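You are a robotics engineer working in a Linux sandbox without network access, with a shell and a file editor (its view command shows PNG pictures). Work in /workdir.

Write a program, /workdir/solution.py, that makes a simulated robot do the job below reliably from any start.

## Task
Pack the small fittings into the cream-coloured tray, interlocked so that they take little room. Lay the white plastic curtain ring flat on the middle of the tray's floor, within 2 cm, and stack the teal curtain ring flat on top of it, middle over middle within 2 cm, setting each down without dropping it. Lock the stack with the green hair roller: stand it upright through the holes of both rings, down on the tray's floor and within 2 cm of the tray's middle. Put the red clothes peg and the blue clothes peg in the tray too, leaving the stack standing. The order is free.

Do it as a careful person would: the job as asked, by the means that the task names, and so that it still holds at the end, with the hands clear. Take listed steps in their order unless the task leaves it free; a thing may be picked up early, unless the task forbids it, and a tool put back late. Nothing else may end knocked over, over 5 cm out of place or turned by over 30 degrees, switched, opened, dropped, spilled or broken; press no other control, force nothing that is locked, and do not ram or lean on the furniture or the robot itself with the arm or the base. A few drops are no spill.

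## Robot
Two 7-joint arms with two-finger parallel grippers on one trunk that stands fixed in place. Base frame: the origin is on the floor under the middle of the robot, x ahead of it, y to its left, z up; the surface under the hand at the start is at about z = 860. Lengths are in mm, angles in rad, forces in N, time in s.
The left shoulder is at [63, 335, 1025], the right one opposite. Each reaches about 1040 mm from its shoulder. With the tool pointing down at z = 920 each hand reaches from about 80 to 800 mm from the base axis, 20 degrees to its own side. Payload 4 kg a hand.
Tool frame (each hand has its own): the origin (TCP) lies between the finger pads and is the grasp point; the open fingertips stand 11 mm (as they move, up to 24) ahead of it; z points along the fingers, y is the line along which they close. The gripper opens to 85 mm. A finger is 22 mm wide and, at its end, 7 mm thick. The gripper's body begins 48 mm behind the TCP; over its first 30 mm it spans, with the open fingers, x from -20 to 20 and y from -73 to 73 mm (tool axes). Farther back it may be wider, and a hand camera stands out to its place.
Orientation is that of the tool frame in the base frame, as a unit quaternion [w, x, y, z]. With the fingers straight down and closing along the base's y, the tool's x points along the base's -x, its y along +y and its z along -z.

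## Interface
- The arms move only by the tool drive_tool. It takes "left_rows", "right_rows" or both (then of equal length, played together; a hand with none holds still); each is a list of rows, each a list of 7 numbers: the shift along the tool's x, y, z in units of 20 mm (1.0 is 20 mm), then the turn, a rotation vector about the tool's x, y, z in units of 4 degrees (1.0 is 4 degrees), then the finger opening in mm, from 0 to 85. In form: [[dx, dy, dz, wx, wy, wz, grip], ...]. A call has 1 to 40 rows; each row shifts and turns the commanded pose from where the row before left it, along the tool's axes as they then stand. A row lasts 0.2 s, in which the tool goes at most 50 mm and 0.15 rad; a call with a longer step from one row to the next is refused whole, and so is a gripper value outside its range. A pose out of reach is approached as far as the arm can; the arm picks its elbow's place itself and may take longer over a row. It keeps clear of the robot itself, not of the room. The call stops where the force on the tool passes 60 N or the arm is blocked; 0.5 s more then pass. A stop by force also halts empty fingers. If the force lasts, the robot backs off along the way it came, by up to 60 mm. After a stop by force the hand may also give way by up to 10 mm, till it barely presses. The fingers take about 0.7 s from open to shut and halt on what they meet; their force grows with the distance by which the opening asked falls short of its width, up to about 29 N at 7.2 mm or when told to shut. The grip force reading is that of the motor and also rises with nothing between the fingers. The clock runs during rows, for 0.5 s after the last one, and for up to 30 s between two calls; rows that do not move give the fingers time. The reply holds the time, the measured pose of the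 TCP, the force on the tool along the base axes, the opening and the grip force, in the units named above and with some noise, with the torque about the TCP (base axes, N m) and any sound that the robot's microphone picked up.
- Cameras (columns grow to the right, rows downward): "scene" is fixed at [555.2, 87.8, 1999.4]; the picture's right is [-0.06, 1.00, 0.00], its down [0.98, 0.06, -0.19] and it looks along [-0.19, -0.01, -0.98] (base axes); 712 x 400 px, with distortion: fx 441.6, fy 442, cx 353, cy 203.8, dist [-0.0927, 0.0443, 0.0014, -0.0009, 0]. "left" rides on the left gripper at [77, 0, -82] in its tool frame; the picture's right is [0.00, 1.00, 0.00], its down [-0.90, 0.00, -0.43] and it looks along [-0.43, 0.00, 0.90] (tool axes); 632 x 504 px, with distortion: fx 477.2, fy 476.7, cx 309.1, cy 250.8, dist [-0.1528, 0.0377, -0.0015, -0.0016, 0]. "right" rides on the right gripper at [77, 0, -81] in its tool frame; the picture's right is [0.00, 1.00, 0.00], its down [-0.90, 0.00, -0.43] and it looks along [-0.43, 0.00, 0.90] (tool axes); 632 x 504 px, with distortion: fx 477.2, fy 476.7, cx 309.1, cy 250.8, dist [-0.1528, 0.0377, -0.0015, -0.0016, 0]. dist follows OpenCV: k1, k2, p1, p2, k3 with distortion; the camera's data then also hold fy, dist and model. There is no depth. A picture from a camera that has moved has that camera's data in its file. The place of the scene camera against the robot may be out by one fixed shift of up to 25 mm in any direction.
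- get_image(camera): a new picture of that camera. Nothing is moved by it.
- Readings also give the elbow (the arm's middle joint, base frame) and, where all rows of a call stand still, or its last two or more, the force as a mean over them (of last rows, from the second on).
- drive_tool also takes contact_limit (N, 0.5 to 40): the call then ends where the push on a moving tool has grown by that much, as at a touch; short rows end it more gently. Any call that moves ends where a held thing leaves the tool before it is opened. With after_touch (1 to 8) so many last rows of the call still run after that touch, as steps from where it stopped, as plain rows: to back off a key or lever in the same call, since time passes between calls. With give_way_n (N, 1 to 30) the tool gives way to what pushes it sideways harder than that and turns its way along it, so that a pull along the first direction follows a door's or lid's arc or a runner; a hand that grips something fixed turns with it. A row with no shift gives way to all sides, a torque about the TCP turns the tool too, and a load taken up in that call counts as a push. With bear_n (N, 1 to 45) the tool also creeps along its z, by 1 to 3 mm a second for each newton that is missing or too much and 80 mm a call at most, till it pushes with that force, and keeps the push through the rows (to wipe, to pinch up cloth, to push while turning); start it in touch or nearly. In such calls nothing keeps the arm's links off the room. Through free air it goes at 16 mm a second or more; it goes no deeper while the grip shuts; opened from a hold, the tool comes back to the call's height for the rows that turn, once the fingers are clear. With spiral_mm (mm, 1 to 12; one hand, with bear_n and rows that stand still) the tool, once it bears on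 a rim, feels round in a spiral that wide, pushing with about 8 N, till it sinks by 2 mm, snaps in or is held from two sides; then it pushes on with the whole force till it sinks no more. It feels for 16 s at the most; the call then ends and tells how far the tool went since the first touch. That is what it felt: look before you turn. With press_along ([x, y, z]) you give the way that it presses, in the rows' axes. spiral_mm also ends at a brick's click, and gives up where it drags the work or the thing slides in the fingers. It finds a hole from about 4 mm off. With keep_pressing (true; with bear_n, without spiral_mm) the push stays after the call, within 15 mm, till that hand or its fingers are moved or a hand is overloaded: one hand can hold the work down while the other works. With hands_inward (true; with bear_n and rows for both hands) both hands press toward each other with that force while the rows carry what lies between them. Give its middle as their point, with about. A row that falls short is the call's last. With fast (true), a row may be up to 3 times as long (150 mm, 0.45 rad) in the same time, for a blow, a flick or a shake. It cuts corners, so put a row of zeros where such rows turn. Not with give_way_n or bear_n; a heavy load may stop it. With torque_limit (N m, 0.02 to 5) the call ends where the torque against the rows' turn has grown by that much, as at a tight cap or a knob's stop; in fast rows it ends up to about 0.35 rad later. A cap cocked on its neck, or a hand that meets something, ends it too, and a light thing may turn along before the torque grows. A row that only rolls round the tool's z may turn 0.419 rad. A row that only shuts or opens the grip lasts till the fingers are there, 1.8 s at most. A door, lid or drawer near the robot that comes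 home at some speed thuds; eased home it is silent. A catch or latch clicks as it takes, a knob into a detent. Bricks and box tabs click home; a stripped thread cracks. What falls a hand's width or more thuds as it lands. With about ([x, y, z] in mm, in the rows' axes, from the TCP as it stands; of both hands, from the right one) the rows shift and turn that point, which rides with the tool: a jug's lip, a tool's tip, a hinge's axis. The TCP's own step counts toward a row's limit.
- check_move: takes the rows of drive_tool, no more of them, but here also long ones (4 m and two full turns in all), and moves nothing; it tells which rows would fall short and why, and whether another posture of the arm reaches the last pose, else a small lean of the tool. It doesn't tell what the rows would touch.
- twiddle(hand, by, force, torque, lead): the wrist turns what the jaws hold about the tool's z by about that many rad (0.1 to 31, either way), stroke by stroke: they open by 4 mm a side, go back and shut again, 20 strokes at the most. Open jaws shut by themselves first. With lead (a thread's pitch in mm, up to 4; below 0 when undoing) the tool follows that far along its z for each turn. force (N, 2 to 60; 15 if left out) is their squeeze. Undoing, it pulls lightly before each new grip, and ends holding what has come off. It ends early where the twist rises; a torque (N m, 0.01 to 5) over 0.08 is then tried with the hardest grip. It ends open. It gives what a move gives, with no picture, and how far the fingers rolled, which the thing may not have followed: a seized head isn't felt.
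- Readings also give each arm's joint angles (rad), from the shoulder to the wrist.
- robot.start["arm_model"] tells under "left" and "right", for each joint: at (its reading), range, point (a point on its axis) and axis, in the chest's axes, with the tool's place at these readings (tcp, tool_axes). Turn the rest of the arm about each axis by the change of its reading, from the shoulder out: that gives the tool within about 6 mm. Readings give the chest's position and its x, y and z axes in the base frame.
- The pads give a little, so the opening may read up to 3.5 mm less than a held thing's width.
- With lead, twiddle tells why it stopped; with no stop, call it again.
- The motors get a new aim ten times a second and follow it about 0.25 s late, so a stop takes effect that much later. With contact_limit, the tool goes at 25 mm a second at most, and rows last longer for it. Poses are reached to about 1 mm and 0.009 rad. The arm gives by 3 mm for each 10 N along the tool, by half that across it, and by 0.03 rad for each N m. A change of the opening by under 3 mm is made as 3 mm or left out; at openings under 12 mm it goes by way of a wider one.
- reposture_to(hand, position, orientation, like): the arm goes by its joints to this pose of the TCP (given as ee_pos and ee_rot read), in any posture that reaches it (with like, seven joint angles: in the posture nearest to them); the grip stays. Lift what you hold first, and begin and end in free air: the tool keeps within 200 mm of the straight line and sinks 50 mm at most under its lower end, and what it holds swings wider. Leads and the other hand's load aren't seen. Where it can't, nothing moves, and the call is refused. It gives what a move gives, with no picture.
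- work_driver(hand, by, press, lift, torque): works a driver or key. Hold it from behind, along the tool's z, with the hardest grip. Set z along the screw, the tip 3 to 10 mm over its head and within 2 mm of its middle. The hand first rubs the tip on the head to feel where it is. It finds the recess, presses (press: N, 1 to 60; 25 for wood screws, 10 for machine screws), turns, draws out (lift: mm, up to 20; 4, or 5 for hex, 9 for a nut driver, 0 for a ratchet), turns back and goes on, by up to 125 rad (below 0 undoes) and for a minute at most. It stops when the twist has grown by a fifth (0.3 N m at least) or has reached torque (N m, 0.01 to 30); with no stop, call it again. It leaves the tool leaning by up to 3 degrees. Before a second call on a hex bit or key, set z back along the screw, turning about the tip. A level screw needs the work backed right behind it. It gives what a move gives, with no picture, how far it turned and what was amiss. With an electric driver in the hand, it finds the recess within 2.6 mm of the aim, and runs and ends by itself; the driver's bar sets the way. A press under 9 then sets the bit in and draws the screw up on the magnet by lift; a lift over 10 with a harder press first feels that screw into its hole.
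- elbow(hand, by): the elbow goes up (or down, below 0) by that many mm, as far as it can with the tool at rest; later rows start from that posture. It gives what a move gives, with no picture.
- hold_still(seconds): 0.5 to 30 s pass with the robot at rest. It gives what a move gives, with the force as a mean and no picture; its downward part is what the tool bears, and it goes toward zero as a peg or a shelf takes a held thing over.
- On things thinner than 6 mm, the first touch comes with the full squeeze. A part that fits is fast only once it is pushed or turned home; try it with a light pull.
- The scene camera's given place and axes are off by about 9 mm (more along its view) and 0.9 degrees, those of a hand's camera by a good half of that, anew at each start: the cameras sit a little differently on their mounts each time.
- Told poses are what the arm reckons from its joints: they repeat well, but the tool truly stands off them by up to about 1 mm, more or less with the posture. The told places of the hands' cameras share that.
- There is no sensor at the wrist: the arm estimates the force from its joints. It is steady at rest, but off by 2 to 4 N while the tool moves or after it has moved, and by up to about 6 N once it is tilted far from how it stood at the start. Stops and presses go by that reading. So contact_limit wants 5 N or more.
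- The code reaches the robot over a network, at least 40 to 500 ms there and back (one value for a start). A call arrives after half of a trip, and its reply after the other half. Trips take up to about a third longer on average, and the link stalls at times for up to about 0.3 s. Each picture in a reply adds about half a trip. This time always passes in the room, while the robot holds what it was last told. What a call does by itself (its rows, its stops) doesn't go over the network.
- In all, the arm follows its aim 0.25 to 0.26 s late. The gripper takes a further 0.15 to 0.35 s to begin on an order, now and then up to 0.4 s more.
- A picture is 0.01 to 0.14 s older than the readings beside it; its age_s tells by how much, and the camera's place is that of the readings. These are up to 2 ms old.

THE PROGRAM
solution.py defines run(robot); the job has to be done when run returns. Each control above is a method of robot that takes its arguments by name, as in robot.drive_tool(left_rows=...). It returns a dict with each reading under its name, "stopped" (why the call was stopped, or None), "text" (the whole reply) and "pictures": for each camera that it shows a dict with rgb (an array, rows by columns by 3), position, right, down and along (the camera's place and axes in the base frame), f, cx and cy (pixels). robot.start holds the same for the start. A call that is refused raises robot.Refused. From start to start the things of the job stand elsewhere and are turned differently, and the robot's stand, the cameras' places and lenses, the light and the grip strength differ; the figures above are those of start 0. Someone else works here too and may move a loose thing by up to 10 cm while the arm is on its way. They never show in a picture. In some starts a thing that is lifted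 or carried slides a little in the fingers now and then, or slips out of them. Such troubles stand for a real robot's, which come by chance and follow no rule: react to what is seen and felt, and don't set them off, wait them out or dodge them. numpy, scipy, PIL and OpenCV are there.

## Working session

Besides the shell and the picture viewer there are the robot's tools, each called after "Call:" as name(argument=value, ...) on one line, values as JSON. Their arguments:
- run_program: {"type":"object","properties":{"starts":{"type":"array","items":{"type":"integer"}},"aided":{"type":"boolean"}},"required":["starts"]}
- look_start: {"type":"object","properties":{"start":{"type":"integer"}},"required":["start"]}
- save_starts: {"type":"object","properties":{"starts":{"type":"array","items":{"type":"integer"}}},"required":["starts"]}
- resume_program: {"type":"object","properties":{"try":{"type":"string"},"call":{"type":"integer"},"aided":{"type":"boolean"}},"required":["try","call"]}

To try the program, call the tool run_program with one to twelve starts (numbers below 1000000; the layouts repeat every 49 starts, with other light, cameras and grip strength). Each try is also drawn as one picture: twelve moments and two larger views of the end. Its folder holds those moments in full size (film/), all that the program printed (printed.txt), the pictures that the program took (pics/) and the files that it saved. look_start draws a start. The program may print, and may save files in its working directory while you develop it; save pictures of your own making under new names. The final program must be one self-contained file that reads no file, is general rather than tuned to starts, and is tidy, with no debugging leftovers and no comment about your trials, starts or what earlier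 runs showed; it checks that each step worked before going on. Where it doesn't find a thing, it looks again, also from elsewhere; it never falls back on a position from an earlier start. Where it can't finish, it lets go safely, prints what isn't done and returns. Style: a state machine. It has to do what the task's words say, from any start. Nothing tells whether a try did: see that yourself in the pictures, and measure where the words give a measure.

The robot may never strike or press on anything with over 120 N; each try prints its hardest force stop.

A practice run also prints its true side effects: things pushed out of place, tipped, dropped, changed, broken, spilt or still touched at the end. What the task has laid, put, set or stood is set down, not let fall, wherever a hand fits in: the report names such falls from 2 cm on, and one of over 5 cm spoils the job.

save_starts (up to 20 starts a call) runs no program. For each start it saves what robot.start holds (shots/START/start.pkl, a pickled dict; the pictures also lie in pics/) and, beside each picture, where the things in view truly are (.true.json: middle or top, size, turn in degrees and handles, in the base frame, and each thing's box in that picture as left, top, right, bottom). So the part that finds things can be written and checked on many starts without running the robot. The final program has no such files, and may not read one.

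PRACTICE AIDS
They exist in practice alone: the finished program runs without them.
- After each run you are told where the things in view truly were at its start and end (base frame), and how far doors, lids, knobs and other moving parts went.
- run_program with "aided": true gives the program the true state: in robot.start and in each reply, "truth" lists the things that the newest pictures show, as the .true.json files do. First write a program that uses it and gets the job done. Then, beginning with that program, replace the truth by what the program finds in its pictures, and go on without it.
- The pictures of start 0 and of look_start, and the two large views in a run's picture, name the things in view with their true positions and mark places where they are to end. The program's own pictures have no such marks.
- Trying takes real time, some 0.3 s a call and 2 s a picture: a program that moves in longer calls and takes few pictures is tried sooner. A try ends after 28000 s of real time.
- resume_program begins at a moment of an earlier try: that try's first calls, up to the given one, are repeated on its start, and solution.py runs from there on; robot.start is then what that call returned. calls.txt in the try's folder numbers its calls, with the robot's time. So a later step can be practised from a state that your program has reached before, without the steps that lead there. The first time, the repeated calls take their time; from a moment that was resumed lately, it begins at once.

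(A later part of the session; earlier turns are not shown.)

View /workdir/view/a.png

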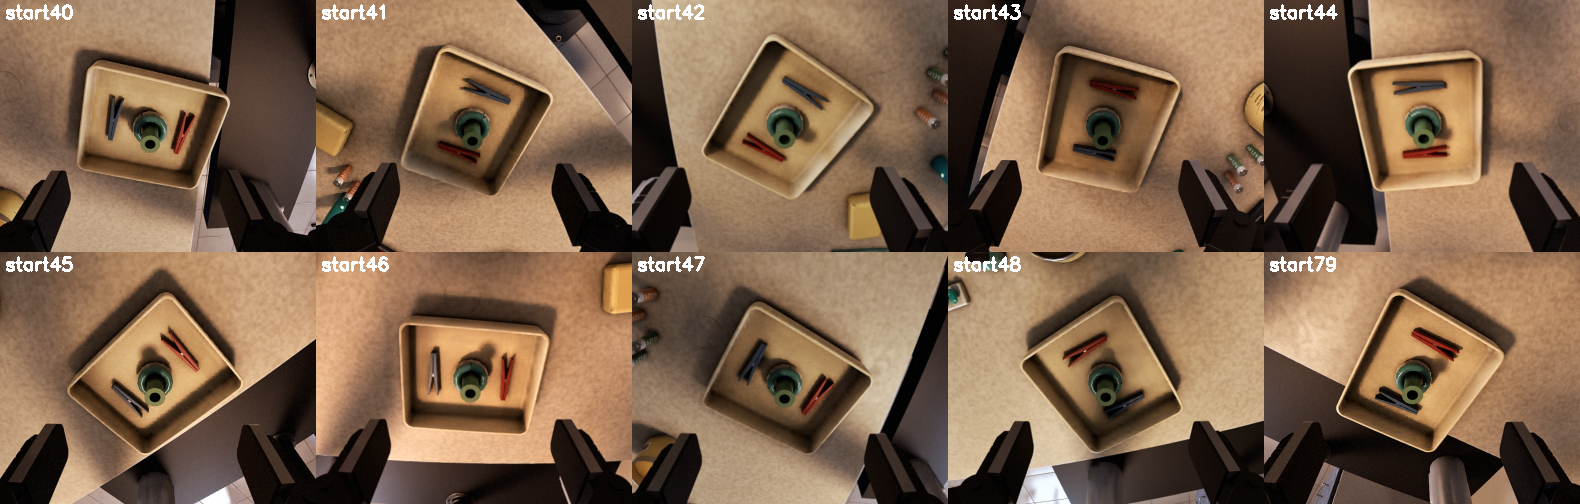

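View /workdir/runs/027_start43/film.png

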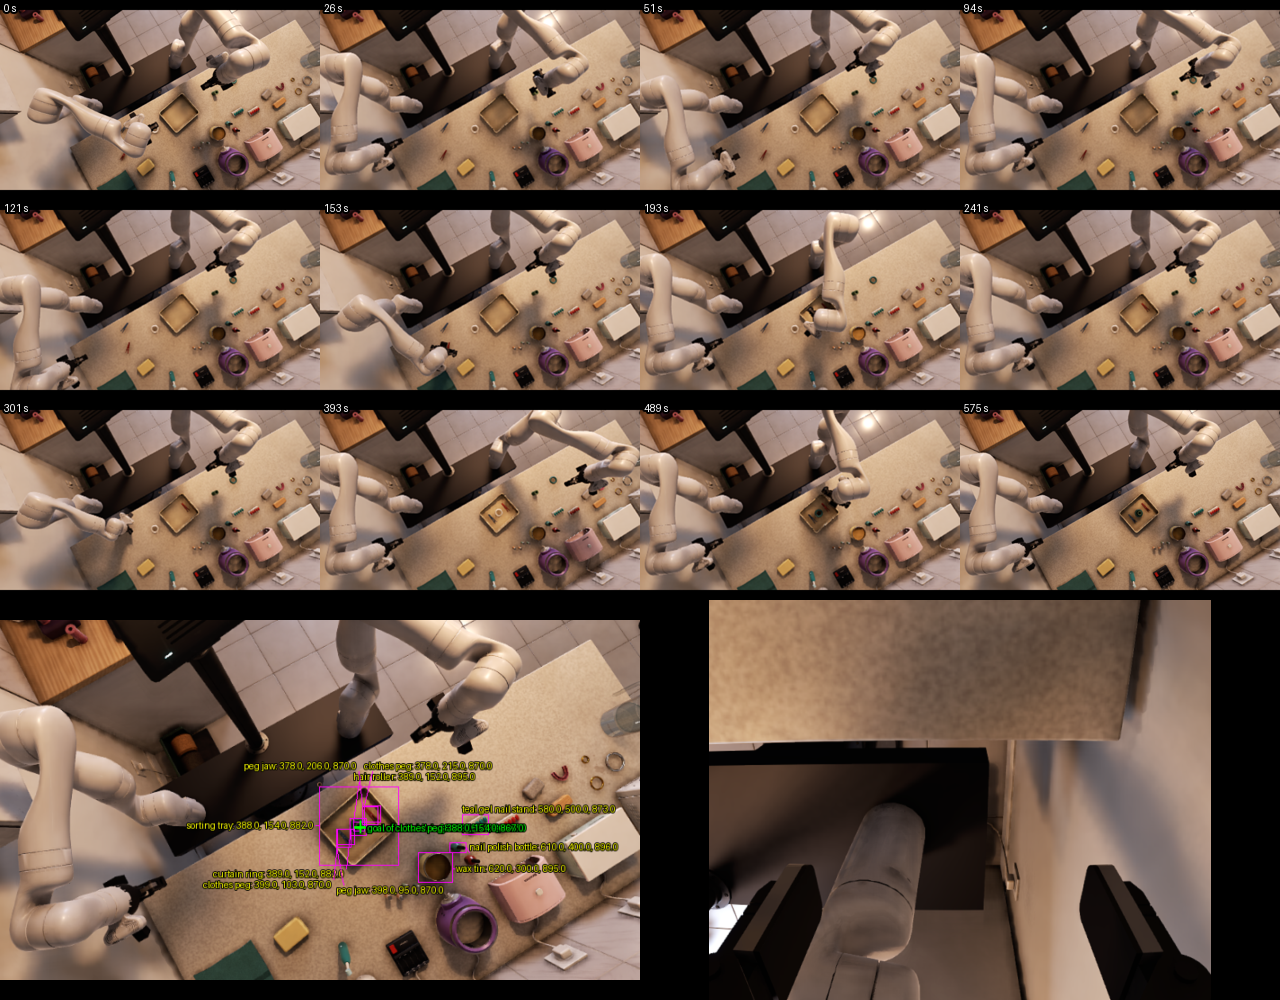

